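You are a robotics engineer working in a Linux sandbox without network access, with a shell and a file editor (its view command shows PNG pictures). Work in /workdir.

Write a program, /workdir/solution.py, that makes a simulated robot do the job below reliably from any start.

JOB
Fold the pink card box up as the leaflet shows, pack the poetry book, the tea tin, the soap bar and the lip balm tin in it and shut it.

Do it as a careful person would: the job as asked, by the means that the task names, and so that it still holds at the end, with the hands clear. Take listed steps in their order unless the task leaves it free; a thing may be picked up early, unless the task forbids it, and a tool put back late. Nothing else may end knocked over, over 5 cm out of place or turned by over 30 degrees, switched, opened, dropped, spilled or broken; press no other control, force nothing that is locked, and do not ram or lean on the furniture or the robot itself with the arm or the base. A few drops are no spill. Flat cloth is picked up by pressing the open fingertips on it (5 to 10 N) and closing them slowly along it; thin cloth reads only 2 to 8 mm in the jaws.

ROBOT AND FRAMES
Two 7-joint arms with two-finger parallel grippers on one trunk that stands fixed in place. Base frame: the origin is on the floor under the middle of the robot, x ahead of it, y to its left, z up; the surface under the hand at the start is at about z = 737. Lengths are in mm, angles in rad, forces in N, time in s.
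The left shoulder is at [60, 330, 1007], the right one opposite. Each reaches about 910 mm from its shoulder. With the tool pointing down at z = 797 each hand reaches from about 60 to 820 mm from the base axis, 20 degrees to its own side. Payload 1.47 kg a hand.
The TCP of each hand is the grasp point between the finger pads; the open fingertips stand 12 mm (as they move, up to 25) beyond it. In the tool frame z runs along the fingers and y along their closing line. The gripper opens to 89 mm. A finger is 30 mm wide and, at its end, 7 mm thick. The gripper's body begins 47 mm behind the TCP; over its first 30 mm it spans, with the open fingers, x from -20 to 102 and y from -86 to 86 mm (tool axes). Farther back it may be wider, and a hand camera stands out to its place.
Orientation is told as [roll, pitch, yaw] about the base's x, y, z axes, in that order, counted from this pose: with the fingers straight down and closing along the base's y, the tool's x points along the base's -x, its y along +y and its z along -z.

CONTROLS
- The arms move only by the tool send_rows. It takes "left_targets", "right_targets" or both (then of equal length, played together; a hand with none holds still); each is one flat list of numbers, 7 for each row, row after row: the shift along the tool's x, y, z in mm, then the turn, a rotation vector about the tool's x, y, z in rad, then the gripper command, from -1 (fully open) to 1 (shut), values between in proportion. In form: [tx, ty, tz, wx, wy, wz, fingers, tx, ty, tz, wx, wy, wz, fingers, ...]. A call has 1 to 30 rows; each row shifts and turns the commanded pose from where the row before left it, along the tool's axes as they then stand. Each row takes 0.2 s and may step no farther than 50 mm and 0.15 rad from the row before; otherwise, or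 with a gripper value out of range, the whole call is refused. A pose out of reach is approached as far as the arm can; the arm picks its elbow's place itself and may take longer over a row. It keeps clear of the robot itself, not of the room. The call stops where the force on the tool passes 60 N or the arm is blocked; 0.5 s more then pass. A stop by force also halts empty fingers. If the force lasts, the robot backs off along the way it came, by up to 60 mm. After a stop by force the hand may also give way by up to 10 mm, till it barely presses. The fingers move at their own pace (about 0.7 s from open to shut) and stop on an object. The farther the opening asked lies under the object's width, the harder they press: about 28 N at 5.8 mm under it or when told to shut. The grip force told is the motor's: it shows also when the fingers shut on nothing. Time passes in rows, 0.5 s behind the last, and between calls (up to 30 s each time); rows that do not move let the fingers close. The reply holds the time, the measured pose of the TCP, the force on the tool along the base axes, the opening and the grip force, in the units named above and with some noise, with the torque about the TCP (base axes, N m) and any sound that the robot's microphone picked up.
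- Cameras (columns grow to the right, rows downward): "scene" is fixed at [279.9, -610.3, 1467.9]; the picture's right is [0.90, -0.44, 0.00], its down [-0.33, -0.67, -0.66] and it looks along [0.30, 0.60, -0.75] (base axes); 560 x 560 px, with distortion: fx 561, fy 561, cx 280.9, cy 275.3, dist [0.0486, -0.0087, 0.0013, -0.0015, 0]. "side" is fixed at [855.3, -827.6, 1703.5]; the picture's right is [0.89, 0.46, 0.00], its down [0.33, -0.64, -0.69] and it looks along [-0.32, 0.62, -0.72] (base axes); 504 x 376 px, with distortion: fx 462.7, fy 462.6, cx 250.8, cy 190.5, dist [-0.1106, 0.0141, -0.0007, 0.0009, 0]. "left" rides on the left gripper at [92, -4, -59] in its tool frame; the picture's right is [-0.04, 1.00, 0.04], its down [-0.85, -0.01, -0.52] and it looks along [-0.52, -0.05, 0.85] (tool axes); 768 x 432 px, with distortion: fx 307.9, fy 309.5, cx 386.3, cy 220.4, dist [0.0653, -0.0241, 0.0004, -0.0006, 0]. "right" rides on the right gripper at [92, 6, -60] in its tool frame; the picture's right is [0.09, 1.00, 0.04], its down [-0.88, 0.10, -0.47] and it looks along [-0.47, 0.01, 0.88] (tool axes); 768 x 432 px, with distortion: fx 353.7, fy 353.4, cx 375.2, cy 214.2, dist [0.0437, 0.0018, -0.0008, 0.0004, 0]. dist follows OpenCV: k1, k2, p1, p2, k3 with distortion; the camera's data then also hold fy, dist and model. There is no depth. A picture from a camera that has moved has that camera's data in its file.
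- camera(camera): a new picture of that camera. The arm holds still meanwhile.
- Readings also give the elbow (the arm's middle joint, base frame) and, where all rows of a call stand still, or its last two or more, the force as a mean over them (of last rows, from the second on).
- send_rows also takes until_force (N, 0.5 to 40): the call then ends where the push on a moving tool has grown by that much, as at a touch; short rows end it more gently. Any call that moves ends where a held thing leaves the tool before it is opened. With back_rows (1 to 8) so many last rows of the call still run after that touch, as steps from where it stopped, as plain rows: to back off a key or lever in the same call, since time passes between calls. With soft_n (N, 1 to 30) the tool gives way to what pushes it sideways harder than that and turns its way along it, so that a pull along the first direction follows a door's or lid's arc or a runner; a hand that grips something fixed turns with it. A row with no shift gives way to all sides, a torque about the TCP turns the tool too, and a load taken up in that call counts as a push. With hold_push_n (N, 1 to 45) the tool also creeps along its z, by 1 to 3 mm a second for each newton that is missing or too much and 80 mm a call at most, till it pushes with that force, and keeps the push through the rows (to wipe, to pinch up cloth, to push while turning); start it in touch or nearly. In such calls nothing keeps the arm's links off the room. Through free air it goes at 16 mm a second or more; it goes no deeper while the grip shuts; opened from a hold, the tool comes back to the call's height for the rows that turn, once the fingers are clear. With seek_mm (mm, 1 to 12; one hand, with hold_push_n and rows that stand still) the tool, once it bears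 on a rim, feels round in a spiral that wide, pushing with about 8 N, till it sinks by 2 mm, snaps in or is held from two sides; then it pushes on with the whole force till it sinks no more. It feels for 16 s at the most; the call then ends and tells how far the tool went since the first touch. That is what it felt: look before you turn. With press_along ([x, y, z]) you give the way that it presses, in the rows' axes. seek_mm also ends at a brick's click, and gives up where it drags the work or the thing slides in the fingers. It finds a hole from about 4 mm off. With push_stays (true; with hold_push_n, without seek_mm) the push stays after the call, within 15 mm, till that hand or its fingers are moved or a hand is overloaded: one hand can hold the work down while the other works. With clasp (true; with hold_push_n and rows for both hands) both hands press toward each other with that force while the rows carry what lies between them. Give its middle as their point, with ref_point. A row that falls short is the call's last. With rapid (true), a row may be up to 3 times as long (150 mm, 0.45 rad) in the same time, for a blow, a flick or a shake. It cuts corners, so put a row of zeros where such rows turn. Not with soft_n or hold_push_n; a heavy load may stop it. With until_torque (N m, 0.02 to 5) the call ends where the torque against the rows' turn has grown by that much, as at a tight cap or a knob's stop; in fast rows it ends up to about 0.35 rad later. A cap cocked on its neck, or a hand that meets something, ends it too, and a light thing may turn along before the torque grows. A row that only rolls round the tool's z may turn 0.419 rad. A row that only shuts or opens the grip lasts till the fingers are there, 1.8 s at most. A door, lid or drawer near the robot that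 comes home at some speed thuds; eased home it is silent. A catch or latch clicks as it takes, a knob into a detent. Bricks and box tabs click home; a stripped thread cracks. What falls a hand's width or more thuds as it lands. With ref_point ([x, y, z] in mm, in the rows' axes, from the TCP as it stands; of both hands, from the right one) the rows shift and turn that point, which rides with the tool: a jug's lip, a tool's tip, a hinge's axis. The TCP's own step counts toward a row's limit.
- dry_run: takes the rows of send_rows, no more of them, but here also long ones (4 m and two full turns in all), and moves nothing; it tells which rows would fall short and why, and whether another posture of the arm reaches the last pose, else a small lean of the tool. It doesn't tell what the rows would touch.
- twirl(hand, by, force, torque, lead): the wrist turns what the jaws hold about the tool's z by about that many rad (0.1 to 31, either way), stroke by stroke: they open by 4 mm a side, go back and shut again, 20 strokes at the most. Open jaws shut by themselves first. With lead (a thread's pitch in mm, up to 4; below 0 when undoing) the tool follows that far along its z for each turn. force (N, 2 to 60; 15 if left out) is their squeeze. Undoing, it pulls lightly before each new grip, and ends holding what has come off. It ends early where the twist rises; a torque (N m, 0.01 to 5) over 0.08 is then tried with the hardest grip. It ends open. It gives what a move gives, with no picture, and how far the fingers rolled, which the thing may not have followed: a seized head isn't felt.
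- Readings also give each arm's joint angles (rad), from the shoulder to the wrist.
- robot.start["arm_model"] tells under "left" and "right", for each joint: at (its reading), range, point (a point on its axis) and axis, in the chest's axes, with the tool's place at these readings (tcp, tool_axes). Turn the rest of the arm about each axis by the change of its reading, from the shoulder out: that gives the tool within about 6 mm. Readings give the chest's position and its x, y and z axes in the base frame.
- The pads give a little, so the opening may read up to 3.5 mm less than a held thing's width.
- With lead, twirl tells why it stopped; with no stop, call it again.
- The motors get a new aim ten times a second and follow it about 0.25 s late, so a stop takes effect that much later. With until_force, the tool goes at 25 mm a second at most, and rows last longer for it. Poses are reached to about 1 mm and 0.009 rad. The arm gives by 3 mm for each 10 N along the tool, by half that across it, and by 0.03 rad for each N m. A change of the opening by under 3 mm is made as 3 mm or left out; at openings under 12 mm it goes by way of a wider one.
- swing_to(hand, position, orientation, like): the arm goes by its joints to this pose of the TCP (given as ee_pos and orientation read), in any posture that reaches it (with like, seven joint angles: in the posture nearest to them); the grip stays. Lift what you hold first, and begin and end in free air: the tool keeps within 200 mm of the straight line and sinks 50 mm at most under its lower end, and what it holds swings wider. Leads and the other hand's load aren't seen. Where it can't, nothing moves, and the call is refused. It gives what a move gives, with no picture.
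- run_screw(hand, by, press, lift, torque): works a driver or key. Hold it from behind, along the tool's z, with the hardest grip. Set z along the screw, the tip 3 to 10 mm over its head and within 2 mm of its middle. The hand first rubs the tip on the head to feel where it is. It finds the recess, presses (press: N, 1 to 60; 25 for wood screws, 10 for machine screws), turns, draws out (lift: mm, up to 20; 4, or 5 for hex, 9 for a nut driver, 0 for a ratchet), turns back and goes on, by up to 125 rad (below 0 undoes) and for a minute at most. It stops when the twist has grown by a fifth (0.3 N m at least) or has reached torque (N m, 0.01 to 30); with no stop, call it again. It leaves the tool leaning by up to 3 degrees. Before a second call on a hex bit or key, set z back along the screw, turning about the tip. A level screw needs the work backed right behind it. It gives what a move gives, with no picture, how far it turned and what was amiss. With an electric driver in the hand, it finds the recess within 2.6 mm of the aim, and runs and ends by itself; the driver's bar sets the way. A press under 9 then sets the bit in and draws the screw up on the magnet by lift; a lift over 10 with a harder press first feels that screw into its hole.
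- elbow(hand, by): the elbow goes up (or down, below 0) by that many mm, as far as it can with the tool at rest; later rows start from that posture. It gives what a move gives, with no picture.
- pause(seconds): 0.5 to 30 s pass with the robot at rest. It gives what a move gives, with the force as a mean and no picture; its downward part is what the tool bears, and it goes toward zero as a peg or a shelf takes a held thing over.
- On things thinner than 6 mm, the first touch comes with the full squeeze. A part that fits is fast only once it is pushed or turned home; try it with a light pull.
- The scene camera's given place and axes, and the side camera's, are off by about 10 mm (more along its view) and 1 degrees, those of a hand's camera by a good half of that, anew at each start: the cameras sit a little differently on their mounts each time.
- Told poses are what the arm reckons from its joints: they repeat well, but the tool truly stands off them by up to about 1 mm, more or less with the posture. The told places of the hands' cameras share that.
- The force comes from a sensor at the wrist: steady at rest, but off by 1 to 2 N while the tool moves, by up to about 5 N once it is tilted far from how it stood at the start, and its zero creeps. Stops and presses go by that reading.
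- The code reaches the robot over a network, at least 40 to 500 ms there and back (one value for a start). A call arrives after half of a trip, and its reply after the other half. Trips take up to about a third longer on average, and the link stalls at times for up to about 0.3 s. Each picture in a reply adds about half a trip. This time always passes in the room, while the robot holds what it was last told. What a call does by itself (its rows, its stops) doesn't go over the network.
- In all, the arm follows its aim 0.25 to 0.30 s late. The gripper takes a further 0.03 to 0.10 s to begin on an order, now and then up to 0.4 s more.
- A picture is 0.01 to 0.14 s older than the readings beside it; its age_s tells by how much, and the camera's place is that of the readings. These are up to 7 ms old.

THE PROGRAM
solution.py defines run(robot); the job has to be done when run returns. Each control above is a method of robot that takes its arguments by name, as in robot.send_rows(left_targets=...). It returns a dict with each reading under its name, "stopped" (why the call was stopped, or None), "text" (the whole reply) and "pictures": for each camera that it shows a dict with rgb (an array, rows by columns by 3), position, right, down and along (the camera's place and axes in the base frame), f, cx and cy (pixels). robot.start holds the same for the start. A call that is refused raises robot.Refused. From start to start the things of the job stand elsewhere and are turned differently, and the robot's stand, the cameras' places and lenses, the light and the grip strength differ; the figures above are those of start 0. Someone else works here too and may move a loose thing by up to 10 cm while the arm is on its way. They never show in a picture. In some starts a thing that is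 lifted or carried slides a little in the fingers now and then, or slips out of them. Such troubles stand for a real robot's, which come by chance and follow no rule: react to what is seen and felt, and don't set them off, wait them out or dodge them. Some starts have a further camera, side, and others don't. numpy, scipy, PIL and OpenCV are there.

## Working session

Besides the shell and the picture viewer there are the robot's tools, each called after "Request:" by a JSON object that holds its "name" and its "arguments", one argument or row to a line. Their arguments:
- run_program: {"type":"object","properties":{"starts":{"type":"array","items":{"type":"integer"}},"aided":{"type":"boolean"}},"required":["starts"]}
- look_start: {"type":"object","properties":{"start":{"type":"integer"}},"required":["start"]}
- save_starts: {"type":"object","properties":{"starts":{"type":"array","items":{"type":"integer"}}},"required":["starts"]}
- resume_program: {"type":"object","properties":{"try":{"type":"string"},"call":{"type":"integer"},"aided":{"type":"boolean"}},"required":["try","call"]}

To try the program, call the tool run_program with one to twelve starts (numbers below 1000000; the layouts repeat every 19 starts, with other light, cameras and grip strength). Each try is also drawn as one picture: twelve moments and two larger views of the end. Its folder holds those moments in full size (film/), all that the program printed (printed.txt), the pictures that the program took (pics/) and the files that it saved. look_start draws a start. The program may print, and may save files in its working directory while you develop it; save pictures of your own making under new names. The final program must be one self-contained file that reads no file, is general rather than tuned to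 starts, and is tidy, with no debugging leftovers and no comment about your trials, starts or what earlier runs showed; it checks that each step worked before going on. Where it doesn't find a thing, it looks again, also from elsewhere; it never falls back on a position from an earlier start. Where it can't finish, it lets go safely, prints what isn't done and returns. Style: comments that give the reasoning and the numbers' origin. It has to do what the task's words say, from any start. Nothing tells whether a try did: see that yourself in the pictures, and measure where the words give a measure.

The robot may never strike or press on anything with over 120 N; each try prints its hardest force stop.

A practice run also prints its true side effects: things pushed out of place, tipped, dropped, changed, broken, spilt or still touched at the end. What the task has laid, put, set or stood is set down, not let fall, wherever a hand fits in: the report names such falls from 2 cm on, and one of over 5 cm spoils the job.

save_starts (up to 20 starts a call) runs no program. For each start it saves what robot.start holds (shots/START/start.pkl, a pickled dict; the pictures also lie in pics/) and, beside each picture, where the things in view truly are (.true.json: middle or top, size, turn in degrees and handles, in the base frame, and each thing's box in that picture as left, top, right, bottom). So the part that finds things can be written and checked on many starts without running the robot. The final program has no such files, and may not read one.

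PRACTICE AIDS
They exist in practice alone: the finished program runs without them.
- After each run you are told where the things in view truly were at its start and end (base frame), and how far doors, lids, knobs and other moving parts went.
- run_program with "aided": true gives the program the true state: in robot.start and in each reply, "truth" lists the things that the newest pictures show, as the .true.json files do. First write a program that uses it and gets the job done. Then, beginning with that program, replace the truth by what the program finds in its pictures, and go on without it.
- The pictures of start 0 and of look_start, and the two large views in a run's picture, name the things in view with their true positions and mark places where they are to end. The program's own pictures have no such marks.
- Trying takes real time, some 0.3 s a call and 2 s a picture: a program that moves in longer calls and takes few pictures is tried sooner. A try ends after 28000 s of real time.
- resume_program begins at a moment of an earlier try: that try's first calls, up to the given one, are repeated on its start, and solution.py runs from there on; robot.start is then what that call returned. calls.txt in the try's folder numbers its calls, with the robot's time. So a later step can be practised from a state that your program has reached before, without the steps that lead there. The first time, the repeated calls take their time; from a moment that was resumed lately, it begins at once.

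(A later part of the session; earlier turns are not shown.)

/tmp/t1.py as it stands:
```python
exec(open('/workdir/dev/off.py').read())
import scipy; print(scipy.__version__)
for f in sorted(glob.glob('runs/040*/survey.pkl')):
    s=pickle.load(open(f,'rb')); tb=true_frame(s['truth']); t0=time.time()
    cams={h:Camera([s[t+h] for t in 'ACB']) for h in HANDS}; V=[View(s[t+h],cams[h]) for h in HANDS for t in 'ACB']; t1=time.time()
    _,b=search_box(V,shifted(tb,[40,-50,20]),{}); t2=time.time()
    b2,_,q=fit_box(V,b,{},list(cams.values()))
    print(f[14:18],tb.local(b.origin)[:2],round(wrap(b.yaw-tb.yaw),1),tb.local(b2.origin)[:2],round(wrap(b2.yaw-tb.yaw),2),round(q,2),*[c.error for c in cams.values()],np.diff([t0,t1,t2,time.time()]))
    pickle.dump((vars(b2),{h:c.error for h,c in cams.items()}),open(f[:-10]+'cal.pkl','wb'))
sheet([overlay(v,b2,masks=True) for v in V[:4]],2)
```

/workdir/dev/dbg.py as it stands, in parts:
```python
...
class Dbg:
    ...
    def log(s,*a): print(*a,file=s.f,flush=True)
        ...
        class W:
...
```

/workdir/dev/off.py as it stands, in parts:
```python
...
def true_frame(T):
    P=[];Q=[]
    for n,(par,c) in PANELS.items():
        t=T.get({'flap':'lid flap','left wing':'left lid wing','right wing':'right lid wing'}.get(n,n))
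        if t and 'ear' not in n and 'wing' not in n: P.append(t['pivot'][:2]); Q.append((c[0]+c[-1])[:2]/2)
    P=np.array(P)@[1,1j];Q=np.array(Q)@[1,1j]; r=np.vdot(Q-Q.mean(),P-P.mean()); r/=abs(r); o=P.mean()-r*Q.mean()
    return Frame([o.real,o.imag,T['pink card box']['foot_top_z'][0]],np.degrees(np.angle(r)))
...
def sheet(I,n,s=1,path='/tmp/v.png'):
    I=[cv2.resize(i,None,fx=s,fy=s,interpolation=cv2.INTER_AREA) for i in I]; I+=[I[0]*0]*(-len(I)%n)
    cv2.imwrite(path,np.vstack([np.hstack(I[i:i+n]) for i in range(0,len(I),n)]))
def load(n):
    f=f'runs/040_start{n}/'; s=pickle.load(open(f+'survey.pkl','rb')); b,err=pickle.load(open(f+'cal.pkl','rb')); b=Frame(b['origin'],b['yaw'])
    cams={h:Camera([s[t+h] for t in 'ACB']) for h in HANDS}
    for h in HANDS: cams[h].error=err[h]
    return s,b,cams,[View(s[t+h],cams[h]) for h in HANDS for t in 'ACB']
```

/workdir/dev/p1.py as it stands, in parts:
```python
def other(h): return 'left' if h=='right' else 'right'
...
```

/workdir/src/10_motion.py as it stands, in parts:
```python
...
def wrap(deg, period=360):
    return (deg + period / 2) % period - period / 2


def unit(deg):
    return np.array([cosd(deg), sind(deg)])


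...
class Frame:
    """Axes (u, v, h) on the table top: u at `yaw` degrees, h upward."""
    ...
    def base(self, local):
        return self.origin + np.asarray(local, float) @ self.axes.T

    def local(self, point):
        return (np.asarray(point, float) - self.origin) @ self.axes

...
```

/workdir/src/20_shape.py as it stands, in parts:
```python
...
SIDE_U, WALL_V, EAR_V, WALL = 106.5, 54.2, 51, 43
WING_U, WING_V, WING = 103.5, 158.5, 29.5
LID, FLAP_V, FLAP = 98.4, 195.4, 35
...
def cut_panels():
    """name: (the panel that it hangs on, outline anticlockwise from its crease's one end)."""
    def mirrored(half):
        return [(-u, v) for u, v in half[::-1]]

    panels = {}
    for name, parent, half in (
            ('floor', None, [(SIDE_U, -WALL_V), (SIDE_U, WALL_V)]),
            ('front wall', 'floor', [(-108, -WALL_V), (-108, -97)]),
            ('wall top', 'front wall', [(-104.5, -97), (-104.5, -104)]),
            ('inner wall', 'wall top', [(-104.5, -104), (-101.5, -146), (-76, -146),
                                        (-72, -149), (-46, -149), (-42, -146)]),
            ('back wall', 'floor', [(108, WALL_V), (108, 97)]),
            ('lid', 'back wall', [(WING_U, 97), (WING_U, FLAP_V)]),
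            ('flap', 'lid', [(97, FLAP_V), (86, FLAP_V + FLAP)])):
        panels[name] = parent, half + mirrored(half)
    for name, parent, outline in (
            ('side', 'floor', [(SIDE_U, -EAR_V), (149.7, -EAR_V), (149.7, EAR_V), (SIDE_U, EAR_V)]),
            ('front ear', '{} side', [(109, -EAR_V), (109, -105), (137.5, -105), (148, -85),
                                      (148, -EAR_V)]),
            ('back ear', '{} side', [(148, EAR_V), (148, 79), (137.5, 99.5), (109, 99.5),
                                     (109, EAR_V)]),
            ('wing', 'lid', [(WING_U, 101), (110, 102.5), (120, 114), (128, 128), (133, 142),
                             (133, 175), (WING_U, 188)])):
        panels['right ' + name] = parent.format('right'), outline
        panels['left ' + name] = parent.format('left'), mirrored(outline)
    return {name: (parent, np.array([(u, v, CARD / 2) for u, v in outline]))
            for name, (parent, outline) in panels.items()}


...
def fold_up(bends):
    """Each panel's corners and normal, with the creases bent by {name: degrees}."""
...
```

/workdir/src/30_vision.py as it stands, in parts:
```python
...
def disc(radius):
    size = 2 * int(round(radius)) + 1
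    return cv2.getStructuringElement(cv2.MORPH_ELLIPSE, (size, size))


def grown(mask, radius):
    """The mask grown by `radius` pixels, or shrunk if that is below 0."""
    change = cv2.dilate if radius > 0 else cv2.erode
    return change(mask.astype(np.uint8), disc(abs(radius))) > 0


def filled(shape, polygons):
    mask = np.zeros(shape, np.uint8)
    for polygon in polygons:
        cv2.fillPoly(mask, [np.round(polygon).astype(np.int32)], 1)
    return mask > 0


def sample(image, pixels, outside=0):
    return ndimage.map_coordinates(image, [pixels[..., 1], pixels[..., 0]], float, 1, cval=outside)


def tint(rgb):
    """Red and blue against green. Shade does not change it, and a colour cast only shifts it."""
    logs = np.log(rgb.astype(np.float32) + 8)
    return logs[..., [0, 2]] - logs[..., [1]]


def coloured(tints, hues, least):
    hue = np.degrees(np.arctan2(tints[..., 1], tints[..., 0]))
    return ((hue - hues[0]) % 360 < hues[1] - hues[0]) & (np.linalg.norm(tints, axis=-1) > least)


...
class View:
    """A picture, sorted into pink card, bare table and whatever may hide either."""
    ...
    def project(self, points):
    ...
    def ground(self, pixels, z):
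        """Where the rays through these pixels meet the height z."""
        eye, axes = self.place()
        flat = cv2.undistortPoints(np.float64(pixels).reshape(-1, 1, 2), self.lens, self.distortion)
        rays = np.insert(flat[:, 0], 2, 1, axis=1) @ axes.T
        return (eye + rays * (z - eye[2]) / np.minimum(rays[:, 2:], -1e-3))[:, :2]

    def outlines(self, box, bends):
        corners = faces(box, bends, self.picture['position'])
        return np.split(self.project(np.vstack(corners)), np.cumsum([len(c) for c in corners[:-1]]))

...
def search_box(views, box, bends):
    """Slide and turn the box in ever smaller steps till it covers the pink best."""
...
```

View /tmp/v.png

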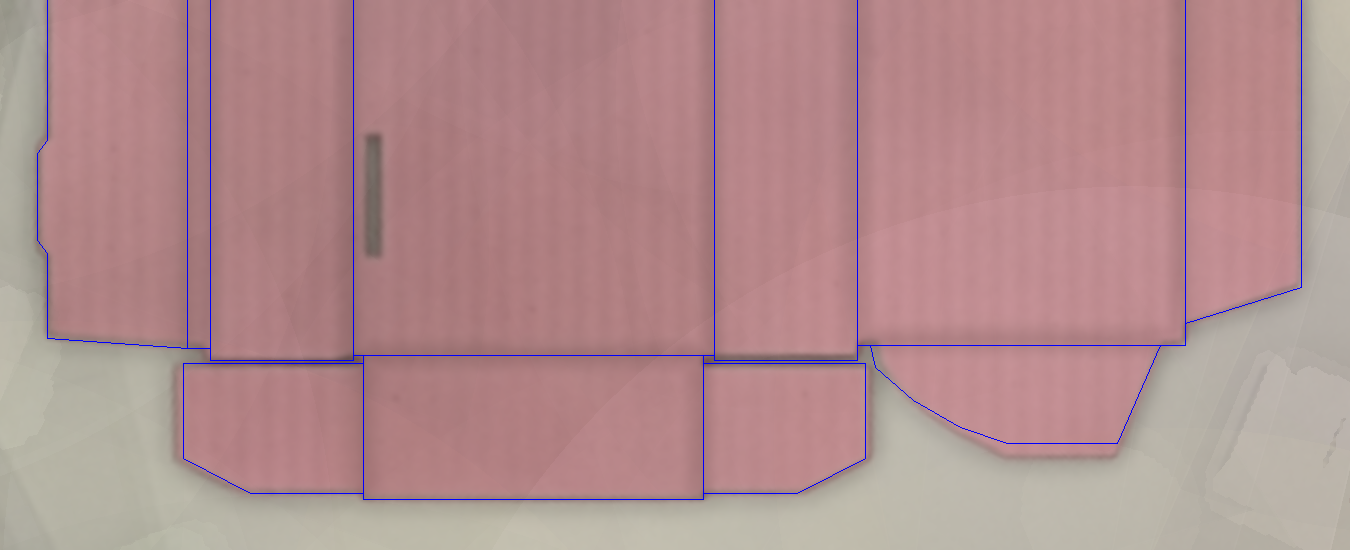

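```bash
cd /workdir && cut -c1-150 runs/031_start14/log.txt | head -75; echo; cut -c1-150 runs/033_start14/log.txt | head -40; echo; cut -c1-190 runs/037_start14/log.txt
```

```text
[4] press l tip[-55.1 -1.2 2.6] F[ 1. -0.6 25.4] w0.0 box[0. 0. 1.] -95 0
[6] in r tip[128.8 -0.3 5.6] F[ 2.2 -0. 4.3] w32.4 box[0. 0. 1.] -95 0
[7] lifted r tip[112.9 -1.3 35.3] F[0.5 0. 0.3] w31.9 box[ 3.1 -0.7 1. ] -95 0
[8] released box[ 2.1 -0.8 1. ] -95 0
[10] in r tip[133.4 -0.3 2.9] F[12.1 0.3 0.3] w34.0 box[ 1.1 -0.9 1. ] -95 0
[11] lifted r tip[117.6 0.3 35.3] F[10.1 -0.1 7.2] w33.6 RS=50 box[ 1.1 -0.9 1. ] -95 0
[12] released RS=22 box[ 1.1 -0.9 1. ] -95 0
[16] over r tip[58.7 0.5 19.1] F[ 3.6 -1.7 7.8] w32.9 RBE=-46 RFE=-46 RS=151 box[0. 0. 1.] -95 0
[17] rest RBE=-22 RFE=-22 RS=88 box[0. 0. 1.] -95 0
[22] press r tip[55.3 -0.7 2. ] F[ 0.2 -0.9 26.2] w0.0 box[ 1.1 -0.9 1. ] -95 0
[24] in l tip[-131.6 -1.2 3.1] F[-7.4 -0.6 1.4] w33.1 box[ 1.1 -0.9 1. ] -95 0
[25] lifted l tip[-116.4 -1.2 35.8] F[-5.8 0.1 2.2] w32.9 LS=50 box[ 1.1 -0.9 1. ] -95 0
[26] released LS=21 box[ 0.1 -1. 1. ] -95 0
[30] over l tip[-58.3 -0.4 19.1] F[-2.3 -1.7 8.3] w32.4 LBE=-48 LFE=-48 LS=151 box[ 0.1 -1. 1. ] -95 0
[31] rest LBE=-23 LFE=-23 LS=88 box[ 0.1 -1. 1. ] -95 0
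[35] ear l tip[-70.2 -16.4 8.4] F[ 0.5 -0.2 0.2] w0.0 LFE=154 LS=86 box[ 0.1 -1. 1. ] -95 0
[36] rest LFE=88 box[ 0.1 -1. 1. ] -95 0
[40] ear l tip[-72.4 20.6 9.2] F[0.5 0. 0.4] w0.0 LBE=153 box[ 0.1 -1. 1. ] -95 0
[41] rest LBE=87 box[0. 0. 1.] -95 0
[43] x box[ 0.1 -1. 1. ] -95 0
  fly miss {'left': np.float64(2.1)}
[48] press l tip[-42.7 11.4 6.1] F[ 0.8 -0.7 25.2] w0.0 box[0. 0. 1.] -95 0
[52] ear r tip[ 69.5 -15.6 7.7] F[-0.5 -0. -0.7] w0.0 RFE=153 box[0. 0. 1.] -95 0
[53] rest RFE=87 RS=86 box[0. 0. 1.] -95 0
[57] ear r tip[72.1 21.2 8.5] F[-0.8 -0.1 -0.3] w0.0 RBE=152 box[0. 0. 1.] -95 0
[58] rest RBE=86 box[0. 0. 1.] -95 0
  fly miss {'right': np.float64(2.1)}
[64] in r tip[ -20. -127.7 2.8] F[ 0.7 -9.9 4.6] w33.6 box[0. 0. 1.] -95 0
[65] lifted r tip[ -19.7 -112.5 37.4] F[ -0.1 -11.1 3.9] w34.0 IW=15 WT=32 box[0. 0. 1.] -95 0
[66] released WT=11 box[-0.9 -1.1 1. ] -95 0
[69] second r tip[ 18.6 -97.3 52.6] F[ 2. -5.4 0.8] w32.9 FW=20 IW=12 WT=32 box[-1.3 2.9 1. ] -94 0
[71] step4 r tip[ 16.7 -17.9 78.6] F[-0.9 -1.5 1.7] w31.9 FW=86 IW=8 RFE=89 WT=30 box[-1.3 2.9 1. ] -94 0
[72] rest FW=46 RFE=87 WT=16 box[-1.3 2.9 1. ] -94 0
[75] roll(76, 32, 2) r tip[ 21.2 -60.2 77.5] F[-0.1 -1.9 -1.4] w0.0 FW=81 WT=20 box[-1.3 2.9 1. ] -94 0
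[76] roll(85, 65) r tip[ 21.2 -24. 66. ] F[ 0.9 -4.3 1.5] w0.0 FW=91 IW=11 LFE=100 RFE=101 WT=44 box[-1.3 2.9 1. ] -94 0
[77] roll(85, 95) r tip[ 21.2 -17.2 51.1] F[ 1.1 -4. 6.9] w0.0 IW=14 WT=69 box[-1.3 2.9 1. ] -94 0
[78] roll(86, 110) r tip[ 21. -16.3 44.7] F[ 3.1 -5.5 12.3] w0.0 IW=22 WT=73 box[-1.3 2.9 1. ] -94 0
[79] roll(87, 125) r tip[ 20.5 -17.4 32.9] F[-0.3 -0.6 5.6] w0.0 IW=20 LFE=94 LS=91 RFE=94 RS=91 WT=98 box[-1.3 2.9 1. ] -94 0
[80] roll(88, 140) r tip[ 20.4 -17.7 28.3] F[ 1.9 1.9 11.8] w0.0 IW=28 box[-1.3 2.9 1. ] -94 0
[81] roll(90, 166) r tip[ 19.8 -25.1 17.8] F[-0.7 5.4 7.5] w0.0 IW=56 box[-1. -0.1 1. ] -95 0
[83] press r tip[ 21.6 -18.6 4.2] F[-1. 1.8 18.3] w0.0 FW=89 IW=57 LFE=90 RFE=90 box[-1. -0.1 1. ] -95 0
[88] pinch l tip[-59.9 -53. 10. ] F[-0.2 0.4 2.6] w9.6 IW=108 WT=72 box[-0.8 -2.1 1. ] -94 0
  [90] TEXT heard: click, click
[93] press l tip[-60.3 -50.7 48.1] F[ 1. 2. 24.2] w0.0 IW=88 WT=91 box[-0.8 -2.1 1. ] -94 0
  fly miss {'right': np.float64(2.8)}
[98] done box[-0.7 -3.1 1. ] -94 0
STATE BW=0 FW=89 IW=88 LBE=87 LFE=90 LLW=0 LS=91 L=-0 RBE=86 RFE=90 RLW=0 RS=91 WT=91

[4] press r tip[ 50.1 157.4 4.6] F[-1.9 0.5 24.5] w0.0 FW=89 IW=88 LFE=90 LS=91 RBE=86 WT=91 box[0. 0. 1.4] -94 0
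[6] grip l tip[-106.5 15.5 24.3] F[ 1.5 -1.4 0. ] w2.9 LBE=87 box[0. 0. 1.4] -94 0
[7] a(10, 20) T[-0.3 0.2 -0.2] l tip[-107. 26. 37.4] F[-1. -9.1 3.1] w3.1 BW=18 box[-0.2 4. 21.4] -94 20
[8] a(30, 40) T[-0.3 0.1 -0.1] l tip[-107. 39.6 45.4] F[-1.9 -8. 4. ] w3.1 BW=39 box[-0.8 13. 37.4] -94 40
[9] a(50, 60) T[-0.2 -0. -0. ] l tip[-107. 54.8 47.1] F[-1.6 -5.8 3.6] w2.9 BW=60 box[-0.6 27. 48.4] -94 60
[10] a(70, 80) T[-0.2 -0.1 0.1] l tip[-107. 70.3 44.4] F[-2.1 -4.3 5.5] w2.9 BW=80 LBE=89 RBE=89 RS=91 box[-0.7 45. 54.4] -94 80
[11] a(87, 92) T[-0.5 -0.2 0.1] l tip[-107. 76.7 41.6] F[-3.2 -5.7 11.5] w2.9 BW=89 box[-0.2 53.1 55.4] -94 89
[15] rest BW=46 RBE=87 box[-1. 17. 40.4] -94 47
[18] in l tip[-119.1 157.9 3.5] F[-13.2 -3. 7.2] w34.0 LBE=86 box[-1. 17. 40.4] -94 47
[19] lifted l tip[-110.1 157.7 26.2] F[-12.9 -1.9 6.6] w34.0 LLW=41 box[-1. 17. 40.4] -94 47
[20] released LLW=16 box[-1. 17. 40.4] -94 47
[24] over l tip[-65.4 158.8 9.5] F[0.6 0.7 3.5] w31.6 LLW=162 box[-1. 17. 40.4] -94 47
[25] rest LLW=95 box[-1. 17. 40.4] -94 47
  fly miss {'right': np.float64(2.8)}
[32] press l tip[-41.3 145. 4.8] F[ 0.8 0.3 25.8] w0.0 box[-1. 17. 40.4] -94 47
[35] in r tip[120. 158.5 3.3] F[11.9 -2.5 5.4] w34.0 box[-1. 17. 40.4] -94 47
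[36] lifted r tip[110.5 158.6 26. ] F[12.8 -2.7 5.9] w34.4 RLW=42 box[-1. 17. 40.4] -94 47
[37] released RLW=17 box[-1. 17. 40.4] -94 47
[41] over r tip[ 66.8 159.7 10.1] F[-0.6 1.5 2.6] w31.9 RLW=159 box[-1. 17. 40.4] -94 47
[42] rest RLW=93 box[-1. 17. 40.4] -94 47
[45] in r tip[ 10.8 213.4 3.2] F[1.4 7. 5.2] w33.1 box[-1. 17. 40.4] -94 47
[46] lifted r tip[ 10.7 201.1 29. ] F[-1.2 10.6 3.4] w34.0 LF=47 box[-1. 17. 40.4] -94 47
  [47] TEXT right hand out of reach, approached as far as the arm can: row 4 (row 4: the arm is stretched; short by 6.0 mm and 0.017 rad)
[47] STOP l tip[-41.2 145.1 4.8] F[ 0.9 0.3 25.8] w0.0 r tip[ 10.9 213.5 29.1] F[-1. -0.8 -0.3] w31.9 LF=20 box[-1. 17. 40.4] -94 47
STATE BW=46 FW=89 IW=88 LBE=86 LFE=90 LLW=95 LS=90 L=0 LF=20 RBE=87 RFE=90 RLW=93 RS=91 WT=91

[5] over r tip[ 54.6 180.8 30.8] F[ 0.4 3.7 -2.1] w32.9 BW=46 FW=89 LBE=86 LLW=95 LS=90 LF=90 RBE=87 RLW=93 RS=91 WT=91 box[ 0. 17.2 40.4] -94 47
[6] rest LF=51 box[ 0. 17.2 40.4] -94 47
  fly miss {'left': np.float64(22.4)}
[14] down r tip[106.5 16.9 24.1] F[-0.2 -0.4 -0.8] w2.9 BW=44 box[0.2 0.2 3.4] -94 1
[16] rest box[0.2 0.2 1.4] -94 0
[20] press l tip[-20.8 -66.6 40.6] F[ 0.3 1.1 23.8] w0.0 box[0. 0. 2.4] -94 1
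[22] up l tip[-20.7 -69.1 40.2] F[-0.3 -3.6 25.6] w0.0 r tip[ 31.1 47.9 117.8] F[-0. 1.9 -0.3] w0.0 BW=91 LBE=90 L=9 RBE=90 box[0. 0. 6.4] -94 5
[23] (75, 72, 12) r tip[ 31. 50.8 110.9] F[-0.3 1.5 0.6] w0.0 L=12 box[0. 0. 3.4] -94 2
[24] (66, 52, 16) r tip[30.6 48. 88.4] F[0.1 2.1 2.7] w0.0 L=24 box[0. 0. 1.4] -94 0
[25] (57, 34, 20) r tip[30.5 50.2 69.3] F[-0.8 2.6 5. ] w0.0 L=32 box[0. 0. 1.4] -94 0
[26] (48, 22, 25) r tip[30.6 52.8 56.8] F[0.7 2.7 7.7] w0.0 L=40 box[0. 0. 1.4] -94 0
[27] (36, 22, 25) r tip[30.4 49.8 53. ] F[-0.1 1.9 7.5] w0.0 L=52 box[0. 0. 1.4] -94 0
[28] pinned r tip[30.5 47.9 49.4] F[-1.3 2.5 20.1] w0.0 L=57 box[0. 0. 1.4] -94 0
[31] before l tip[-20.5 -76.9 95.6] F[0.2 0.1 0.1] w0.0 r tip[30.6 48.4 48.1] F[-0.6 1.2 18.9] w0.0 L=65 box[0. 0. 1.4] -94 0
[32] (25, 50) l tip[-19.9 -70.2 76.7] F[0.5 0.3 0.1] w0.0 r tip[30.6 48.3 48. ] F[-0.5 0.8 20.8] w0.0 box[0. 0. 1.4] -94 0
[33] (25, 70) l tip[-20.4 -66.8 70. ] F[ 1. -2.4 1.2] w0.0 r tip[30.6 48.2 47.9] F[-0.8 4.2 19.4] w0.0 LF=64 box[0. 0. 1.4] -94 0
[34] (25, 90) l tip[-20.5 -60.6 64.6] F[-0.1 -5.1 1.7] w0.0 r tip[30.6 48.1 47.9] F[-1.6 6.1 18.4] w0.0 LF=88 box[0. 0. 1.4] -94 0
[35] (24, 109) l tip[-20.2 -53.6 62. ] F[ 0.2 -5.8 1. ] w0.0 r tip[30.7 48.3 48. ] F[-0.4 7.2 20.1] w0.0 LF=110 box[0. 0. 1.4] -94 0
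[36] (21, 109) l tip[-20.4 -53.7 57.1] F[-0.4 -5.7 0.9] w0.0 r tip[30.8 47.9 47.6] F[-0.3 6. 20.3] w0.0 L=69 LF=112 box[0. 0. 1.4] -94 0
[37] (18, 107) l tip[-20.4 -54.7 52.6] F[-0.1 -4.5 0.2] w0.0 r tip[30.8 47.7 47.4] F[-0.4 6.6 19.9] w0.0 L=72 box[0. 0. 1.4] -95 0
[38] (15, 105) l tip[-20.4 -56. 47.1] F[-0.2 -4.2 0.5] w0.0 r tip[30.8 47.2 47. ] F[-0.4 7.1 18.7] w0.0 L=75 LF=110 box[ 0.1 -1. 1.4] -95 0
[39] off l tip[-19.9 -71.6 47.1] F[0.5 0.4 0.1] w0.0 r tip[30.9 47.4 46.6] F[-0.4 0.7 25.4] w0.0 L=81 LF=96 box[ 0.1 -1. 1.4] -95 0
[40] over l tip[-75.3 -35. 86.3] F[ 0.3 -0.2 -0.4] w0.0 r tip[30.8 47.3 46.6] F[-0.7 0.8 25.2] w0.0 box[ 0.1 -1. 1.4] -95 0
[42] press l tip[-75.8 -36.3 47.9] F[-1.3 -1.9 10.5] w0.0 L=90 LF=90 box[ 0.1 -1. 1.4] -95 0
[47] rel BW=87 IW=88 LF=87 box[-0.9 -2.1 1.4] -94 0
[50] end box[-0.9 -2.1 1.4] -94 0
STATE BW=87 FW=89 IW=88 LBE=89 LLW=95 LS=90 L=92 LF=87 RBE=89 RLW=93 RS=90 WT=91
```

```bash
cd /workdir && python - <<'E'
s=open('src/20_shape.py').read()
s=s.replace("(109, -105), (137.5, -105), (148, -85)","(109, -107), (137.5, -107), (148, -85)").replace("(137.5, 99.5), (109, 99.5)","(137.5, 101), (109, 101)")
s=s.replace("""(120, 114), (128, 128), (133, 142),
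                             (133, 175), (WING_U, 188)""","""(120, 114), (137, 141), (137, 175),
                             (WING_U, 188)""").replace("103.5, 158.5, 29.5","103, 158.5, 34")
open('src/20_shape.py','w').write(s)
E
cat > /tmp/t3.py <<'E'
exec(open('/workdir/dev/off.py').read())
I=[];W=[]
for f in sorted(glob.glob('runs/040*/survey.pkl')):
    s,b,cams,V=load(f[14:18])
    for k in ('left lid wing','right lid wing'): W.append(abs(true_frame(s['truth']).local(s['truth'][k]['pivot'])))
    for n in ('poetry book','tea tin','soap bar','lip balm tin'):
        t=s['truth'][n]
        if t['centre'][0]>=600: continue
        v=View(s[n],cams[s[n]['hand']]); x,y=v.project(np.array(t['centre'])).astype(int)
        I.append((n,cv2.getRectSubPix(v.picture['rgb'][...,::-1].copy(),(170,170),(int(x),int(y)))))
print(np.mean(W,0)); sheet([i for n,i in sorted(I,key=lambda a:a[0])],9)
E
python /tmp/t1.py | cut -c1-60; python /tmp/t3.py
```

```text
1.16.1
1007 [ 2.  -0.3] -0.8 [-0.3 -0.7] -0.16 1.0 [-1.5  0.7  1.5 
1008 [-1.9  0.6] -0.8 [0.2 1. ] 0.05 1.0 [-2.   0.2 -2.6  0.
1009 [-2.   0.4] -0.8 [0.  0.3] 0.17 1.0 [-3.5  1.6 -5.2 -0.
1010 [ 6.  -0.4] -0.8 [0.4 0.9] 0.01 1.0 [-1.5 -6.  -2.2  0.
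1011 [-4. -6.] 0.8 [-0.1 -0.1] 0.02 1.0 [ 2.4 -3.2 -2.9  0.4
1012 [ 0.9 -4.4] 0.8 [-0.3 -0.9] 0.12 1.0 [ -0.4   4.5 -14.4
1013 [-2.   0.4] -0.8 [ 0.  -0.6] 0.12 1.0 [-1.3 -1.6  3.4 -
1014 [ 0.6 -1.9] 0.8 [-0.1 -0.3] 0.12 1.0 [0.8 2.2 6.2 0.1 0
1015 [7.2 3.9] -0.8 [ 0.3 -0.4] -0.21 1.0 [-7.2  3.1 -5.9  0
1019 [1.8 4.1] -0.8 [0.1 1.1] -0.14 1.0 [-3.3  0.4  2.2  0.4
1020 [-1.7  1. ] -0.8 [0.3 0.3] 0.01 1.0 [ 1.2  2.8 -6.1  0.
1025 [ 4.5 -0.2] 0.8 [ 0.2 -0.1] 0.12 1.0 [ -1.5  -2.3 -11.2Traceback (most recent call last):
  File "/tmp/t3.py", line 5, in <module>
    for k in ('left lid wing','right lid wing'): W.append(abs(true_frame(s['truth']).local(s['truth'][k]['pivot'])))
                                                                                           ~~~~~~~~~~^^^
KeyError: 'right lid wing'
```

View /tmp/v.png

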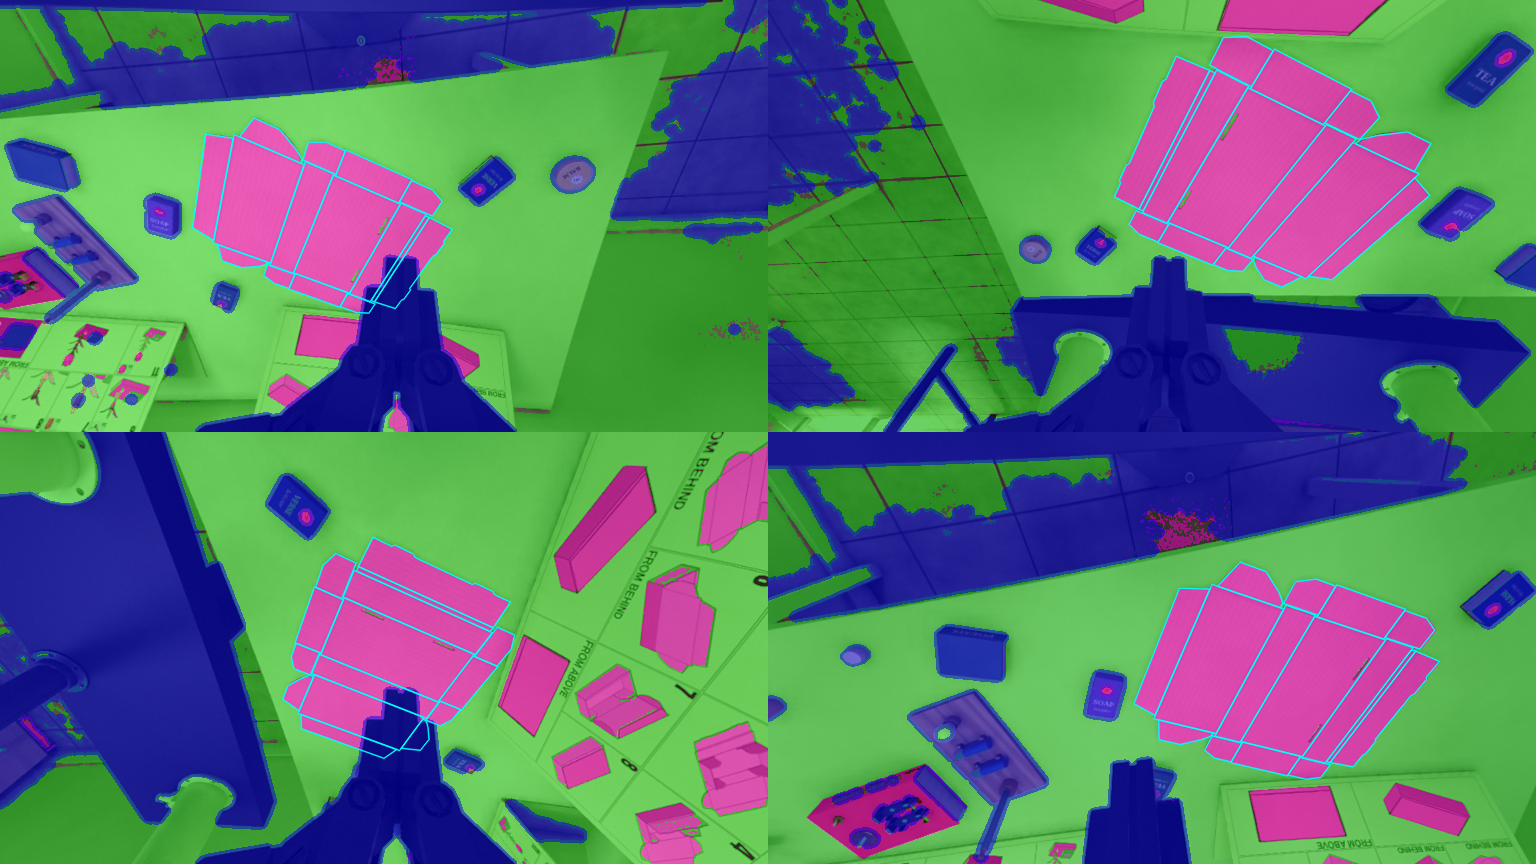

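```bash
cd /workdir && sed -i "s/for k in ('left lid wing','right lid wing'):/for k in {'left lid wing','right lid wing'}\&set(s['truth']):/" /tmp/t3.py && rm /tmp/v.png && python /tmp/t3.py
```

```text
[101.9 146.4   1.6]
```

View /tmp/v.png

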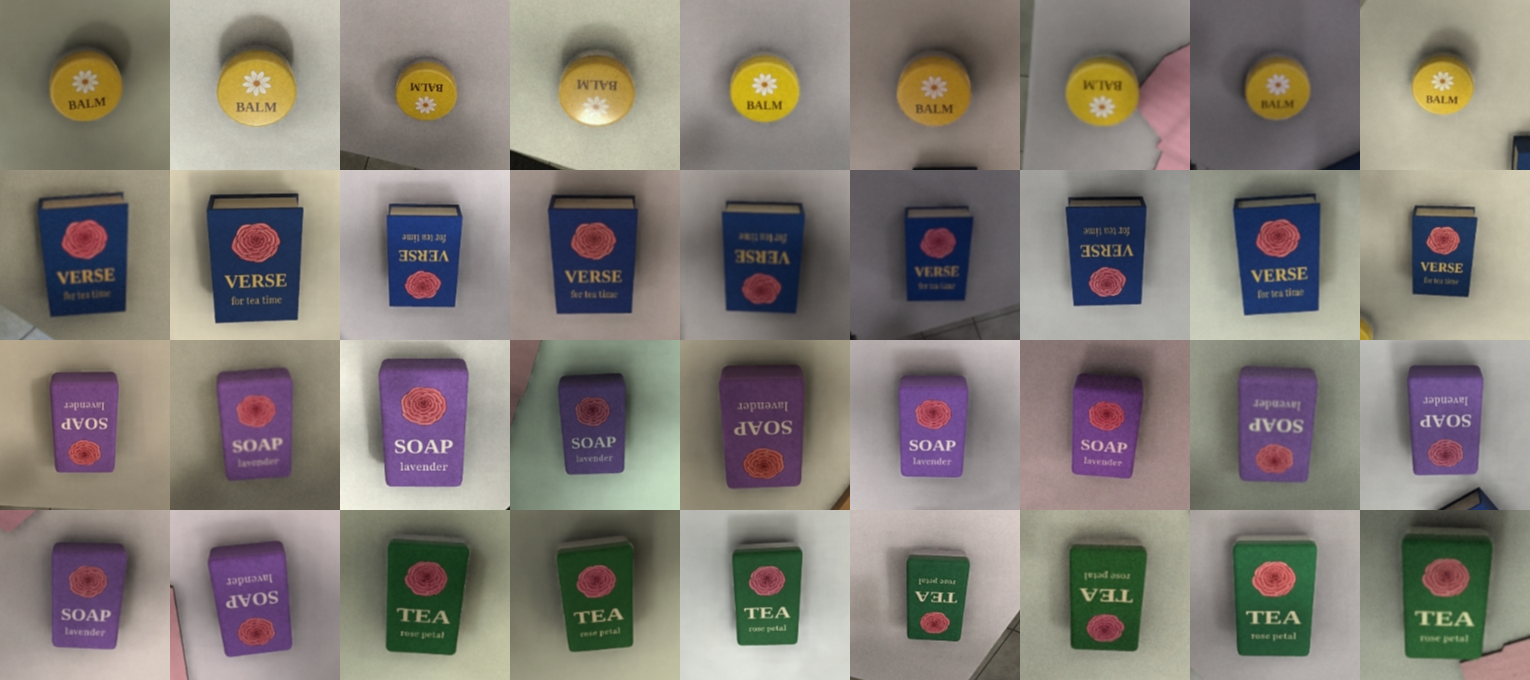

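```bash
cd /workdir && sed -i 's/103, 158.5, 34/102, 158.5, 35/' src/20_shape.py && cat >> src/30_vision.py <<'E'

# hues and least: the range and the strength of a gift's tint. skirt: how far down
# from its top that colour reaches. size: its middling length and width.
Kind = namedtuple('Kind', 'hues least skirt size')
GIFTS = {'soap bar': Kind((43, 88), .25, 18, (59, 36)),
         'tea tin': Kind((195, 255), .25, 7, (62, 38)),
         'poetry book': Kind((90, 150), .22, 3, (60, 40)),
         'lip balm tin': Kind((262, 296), .4, 7, (38, 38))}
GIFT_HEIGHT = 18
Gift = namedtuple('Gift', 'middle yaw size')  # yaw: the way that its length runs


def rectangle(middle, yaw, size):
    corners = np.array([(1, 1), (-1, 1), (-1, -1), (1, -1)]) * size / 2
    return middle + corners @ [unit(yaw), unit(yaw + 90)]


def sightings(view, name, z):
    """All patches of a gift's colour and size, taken to stand on the height z."""
    kind = GIFTS[name]
    strength = np.linalg.norm(view.tint, axis=-1) * coloured(view.tint, kind.hues, kind.least)
    mask = grown(grown(strength > .45 * cv2.dilate(strength, disc(3)), -1), 1)
    patches, _ = cv2.findContours(grown(grown(mask, 2), -2).astype(np.uint8),
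                                  cv2.RETR_EXTERNAL, cv2.CHAIN_APPROX_SIMPLE)
    for patch in patches:
        hull = cv2.convexHull(patch)[:, 0]
        if cv2.contourArea(hull) < 100 or hull.min() < 2 or (hull[:, ::-1] + 3 > view.shape).any():
            continue
        # The patch's far edges are those of the top, its near ones those of the skirt's foot.
        top, foot = (np.float32(view.ground(hull, z + GIFT_HEIGHT - down)) for down in (0, kind.skirt))
        area, both = cv2.intersectConvexConvex(top, foot)
        if area > 0:
            middle, size, yaw = cv2.minAreaRect(both)
            gift = Gift(np.array(middle), yaw + 90 * (size[1] > size[0]), np.sort(size)[::-1])
            if np.abs(gift.size / kind.size - 1).max() < .25:
                yield gift


def find_gift(views, name, z):
    """The sighting that agrees best with the others, or None."""
    found = [gift for view in views for gift in sightings(view, name, z)]
    return min(found, default=None, key=lambda gift: np.abs(gift.size - GIFTS[name].size).mean() / 4
               + sum(min(np.linalg.norm(gift.middle - other.middle), 20) for other in found))


CELL = 3  # of the maps of the table, which cover all that the hands reach
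GRID = np.stack(np.meshgrid(np.arange(0, 1050, CELL), np.arange(-750, 750, CELL)), -1)


def cell(points):
    return (np.asarray(points)[..., :2] - GRID[0, 0]) / CELL


def patch_of(*polygons):
    return filled(GRID.shape[:2], map(cell, polygons))


def from_above(views, images, z):
    """The mean of the views' images on the height z, leaving out the black fingers."""
    total, count = 0, 1e-6
    for view, image in zip(views, images):
        pixels = view.project(np.insert(GRID.astype(float), 2, z, axis=-1))
        total = total + sample(image, pixels)
        count = count + sample(image | (view.light > .3), pixels)
    return total / count


def footprint(box, bends):
    return patch_of(*(box.base(corners) for corners, _ in fold_up(bends)))


def find_blank(views, z):
    """Start from the widest stretch of pink and try all ways round."""
    pink = cv2.GaussianBlur(from_above(views, [view.card for view in views], z), (0, 0), 80 / CELL)
    middle = GRID.reshape(-1, 2)[np.argmax(pink)]
    starts = [Frame([*(middle - MIDDLE_V * unit(yaw + 90)), z], yaw) for yaw in range(0, 360, 30)]
    return max((search_box(views, start, {}) for start in starts), key=lambda found: found[0])[1]


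def map_table(views, box):
    """Masks of the table top, and of the part of it that is seen to be empty.

    Floor, wall and leaflet may be as pale as the table, but an edge parts them
    from the smooth stretch that the blank lies on.
    """
    smooth = []
    for view in views:
        shade = cv2.GaussianBlur(np.log(view.light + .05), (0, 0), 1.2)
        parts, _ = ndimage.label(grown(view.bare & (np.hypot(*np.gradient(shade)) < .012), -2))
        blank = filled(view.shape, view.outlines(box, {}))
        border = np.bincount(parts[grown(blank, 14) & (parts > 0) & (view.light > .6)], minlength=1)
        smooth.append(grown(np.isin(parts, np.flatnonzero(border > .12 * border.sum())), 4))
    blank = footprint(box, {})
    empty = grown(grown(from_above(views, smooth, box.origin[2]) > .55, -2), 2)
    parts, _ = ndimage.label(empty | grown(blank, 15 / CELL))
    empty = parts == np.median(parts[blank])
    corners = cv2.convexHull(GRID[empty & ~grown(blank, 15 / CELL)].astype(np.float32))[:, 0]
    return patch_of(corners), empty

E
sed -i 's/^SIGN = /MIDDLE_V = 42  # the middle of the whole blank\nSIGN = /' src/20_shape.py
cat > /tmp/t4.py <<'E'
exec(open('/workdir/dev/off.py').read())
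I=[]
def err(g,t): return '-' if g is None else f"{g.middle-t['centre'][:2]}{wrap(g.yaw-90-t['yaw'],180) if t['size'][0]!=t['size'][1] else 0:.0f}{np.round(g.size-t['size'][1::-1]).astype(int)}"
for f in sorted(glob.glob('runs/040*/survey.pkl')):
    s,b,cams,V=load(f[14:18]); z=b.origin[2]; t0=time.time(); c=find_blank(V,737); o=f'{f[14:18]} {b.local(c.origin)[:2].round()} {wrap(c.yaw-b.yaw):.0f} {time.time()-t0:.1f}s'
    for n in GIFTS:
        t=s['truth'][n]; A=[g for v in V for g in sightings(v,n,z)]; k=sum(np.linalg.norm(g.middle-t['centre'][:2])<15 for g in A)
        o+=f" |{n[0]} {k}/{len(A)} {err(find_gift(V,n,z),t)}"
        if t['centre'][0]<600: o+=' c'+err(find_gift([View(s[n],cams[s[n]['hand']])],n,z),t)
    print(' '.join(o.split()).replace('[ ','['))
    top,empty=map_table(V,b); X=np.insert(GRID.astype(float),2,z,axis=-1)
    im=np.nanmedian([[sample(v.picture['rgb'][...,c],v.project(X),np.nan) for c in (2,1,0)] for v in V],0).transpose(1,2,0); im=np.nan_to_num(im).astype('u1').copy()
    im[empty]=im[empty]//2+np.uint8([0,100,0]); im[top&~grown(top,-1)]=(0,0,255); I.append(np.ascontiguousarray(im.transpose(1,0,2)[::-1,::-1]))
sheet(I,4,.8)
E
python /tmp/t4.py 2>&1 | grep -v -i "warn\|nanmedian"
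```

```text
1007 [-1. 0.] -0 2.2s |s 5/5 [-0.4 0.8]-1[-2 -3] c[0.5 -0.6]-0[-4 0] |t 4/4 [-1.7 -0.7]-1[-2 -1] c[-0.9 -0.6]-1[-3 0] |p 4/4 [-1.9 -0.8]0[-8 -2] |l 5/5 [-2.6 1. ]0[-4 -7]
1008 [-0. 0.] 1 2.1s |s 6/6 [-0.2 0.5]1[0 -3] c[-0. 0.7]0[-3 -1] |t 2/2 [0.1 -0.1]-0[-4 -2] c[-0.7 -1.3]-0[-2 0] |p 5/5 [-1.7 0. ]1[-2 -4] c[1.8 -0.7]0[2 -1] |l 4/4 [1. -0.2]0[-1 -2] c[1.3 1.1]0[-2 -2]
1009 [-3. 3.] -1 2.0s |s 6/6 [0.1 0.1]0[-3 -4] c[0.8 0.1]0[-3 -1] |t 2/2 [-0.4 -0.7]0[-3 -4] c[-0.3 -0.4]0[-3 -1] |p 2/2 [-3.4 1.1]2[-5 1] |l 4/4 [0.7 -0.5]0[-2 -2] c[3. -0.]0[-1 -5]
1010 [-1. 3.] -0 2.1s |s 4/4 [1.5 -0.6]-0[-2 -1] c[-0.8 0.8]-0[-3 0] |t 5/5 [-0.5 -0.4]-0[-3 -3] c[-0.3 0.7]-0[-3 -1] |p 3/4 [0.8 -1.5]-1[-2 -1] |l 5/5 [-0.6 1.2]0[-2 -2] c[-0.5 1.5]0[0 -1]
1011 [0. 0.] -0 2.1s |s 4/4 [-1.6 -0. ]-0[-2 -1] c[-1.6 0.3]-0[-2 0] |t 3/3 [-0.4 -0.7]1[-2 -2] c[-0.3 -0.2]1[-3 -1] |p 5/5 [0.1 1. ]-0[-1 0] c[1.1 -0.6]-0[5 0] |l 5/5 [-0.6 -0.9]0[-2 -2] c[3. 0.9]0[-1 -8]
1012 [-0. -0.] 0 2.3s |s 4/4 [-0.9 1.2]0[-2 -1] c[-0.7 1.8]0[-3 -1] |t 3/3 [-1.2 -0.1]0[-4 -3] c[-0.2 1.2]1[-4 -1] |p 5/5 [-0.2 -0.4]-1[-1 -4] c[1. 1.]1[-2 0] |l 5/5 [-2.4 -1.3]0[-3 -4] c[0.6 -0.8]0[-2 -2]
1013 [-0. 2.] -0 2.3s |s 4/4 [1.4 0.6]-0[-4 -1] c[-1.4 -1.6]0[-2 0] |t 4/4 [1.4 -0.1]-1[-6 -4] |p 3/3 [0.5 0.4]-0[-2 -1] c[-0.6 0.5]0[0 0] |l 5/5 [0.4 1.5]0[0 -4] c[-0.6 0.3]0[-1 -1]
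1014 [-0. 0.] 0 2.1s |s 3/3 [-0.4 -0.1]-1[-3 -4] c[0. -0.1]-0[-3 0] |t 5/5 [-0.6 0.6]0[-3 -3] c[-0.8 -0.7]1[-1 -2] |p 2/2 [0.2 0.2]-0[-1 -3] c[-1.3 2.1]0[-1 -1] |l 6/7 [1.3 0.3]0[-2 -4] c[-1. -1.4]0[-1 -2]
1015 [0. 2.] 0 2.3s |s 4/4 [-0.1 -1. ]-1[-1 -1] |t 3/3 [-0.4 -2.1]-1[-5 -6] |p 6/6 [1.6 0.4]-1[-1 -3] c[-0.5 0.5]-0[-3 -1] |l 5/5 [1.1 -0. ]0[-2 -2] c[-0.2 -0.7]0[-1 -1]
1019 [1. -1.] -0 2.3s |s 5/5 [0.8 0.7]-0[-1 -2] c[1. 0.4]-0[-3 -1] |t 3/3 [2.1 -1.5]-1[-6 -4] |p 6/6 [1.5 1.4]-0[-2 -2] c[1.7 1.7]-0[-2 -1] |l 3/3 [-0.7 -0.8]0[-1 -3]
1020 [2. 1.] 0 3.1s |s 4/4 [0.2 -0.1]0[-4 -7] c[-0.2 -1.1]-1[-3 -1] |t 5/5 [-0.1 0.3]-0[-1 -3] |p 6/6 [0.6 -0.7]0[-1 -2] c[1.9 2.2]0[3 -1] |l 3/3 [-1.2 1. ]0[-2 -4]
1025 [1. -1.] -0 2.0s |s 5/5 [0.7 -0.2]0[-1 -2] c[-2.4 2. ]0[-2 0] |t 5/5 [-0. 1.1]-0[-2 -1] |p 5/5 [0.9 1.5]-0[-1 1] c[2.3 0.5]-0[-2 -1] |l 2/2 [-0.8 -0.9]0[-2 -3] c[0.9 3. ]0[-2 -2]
```

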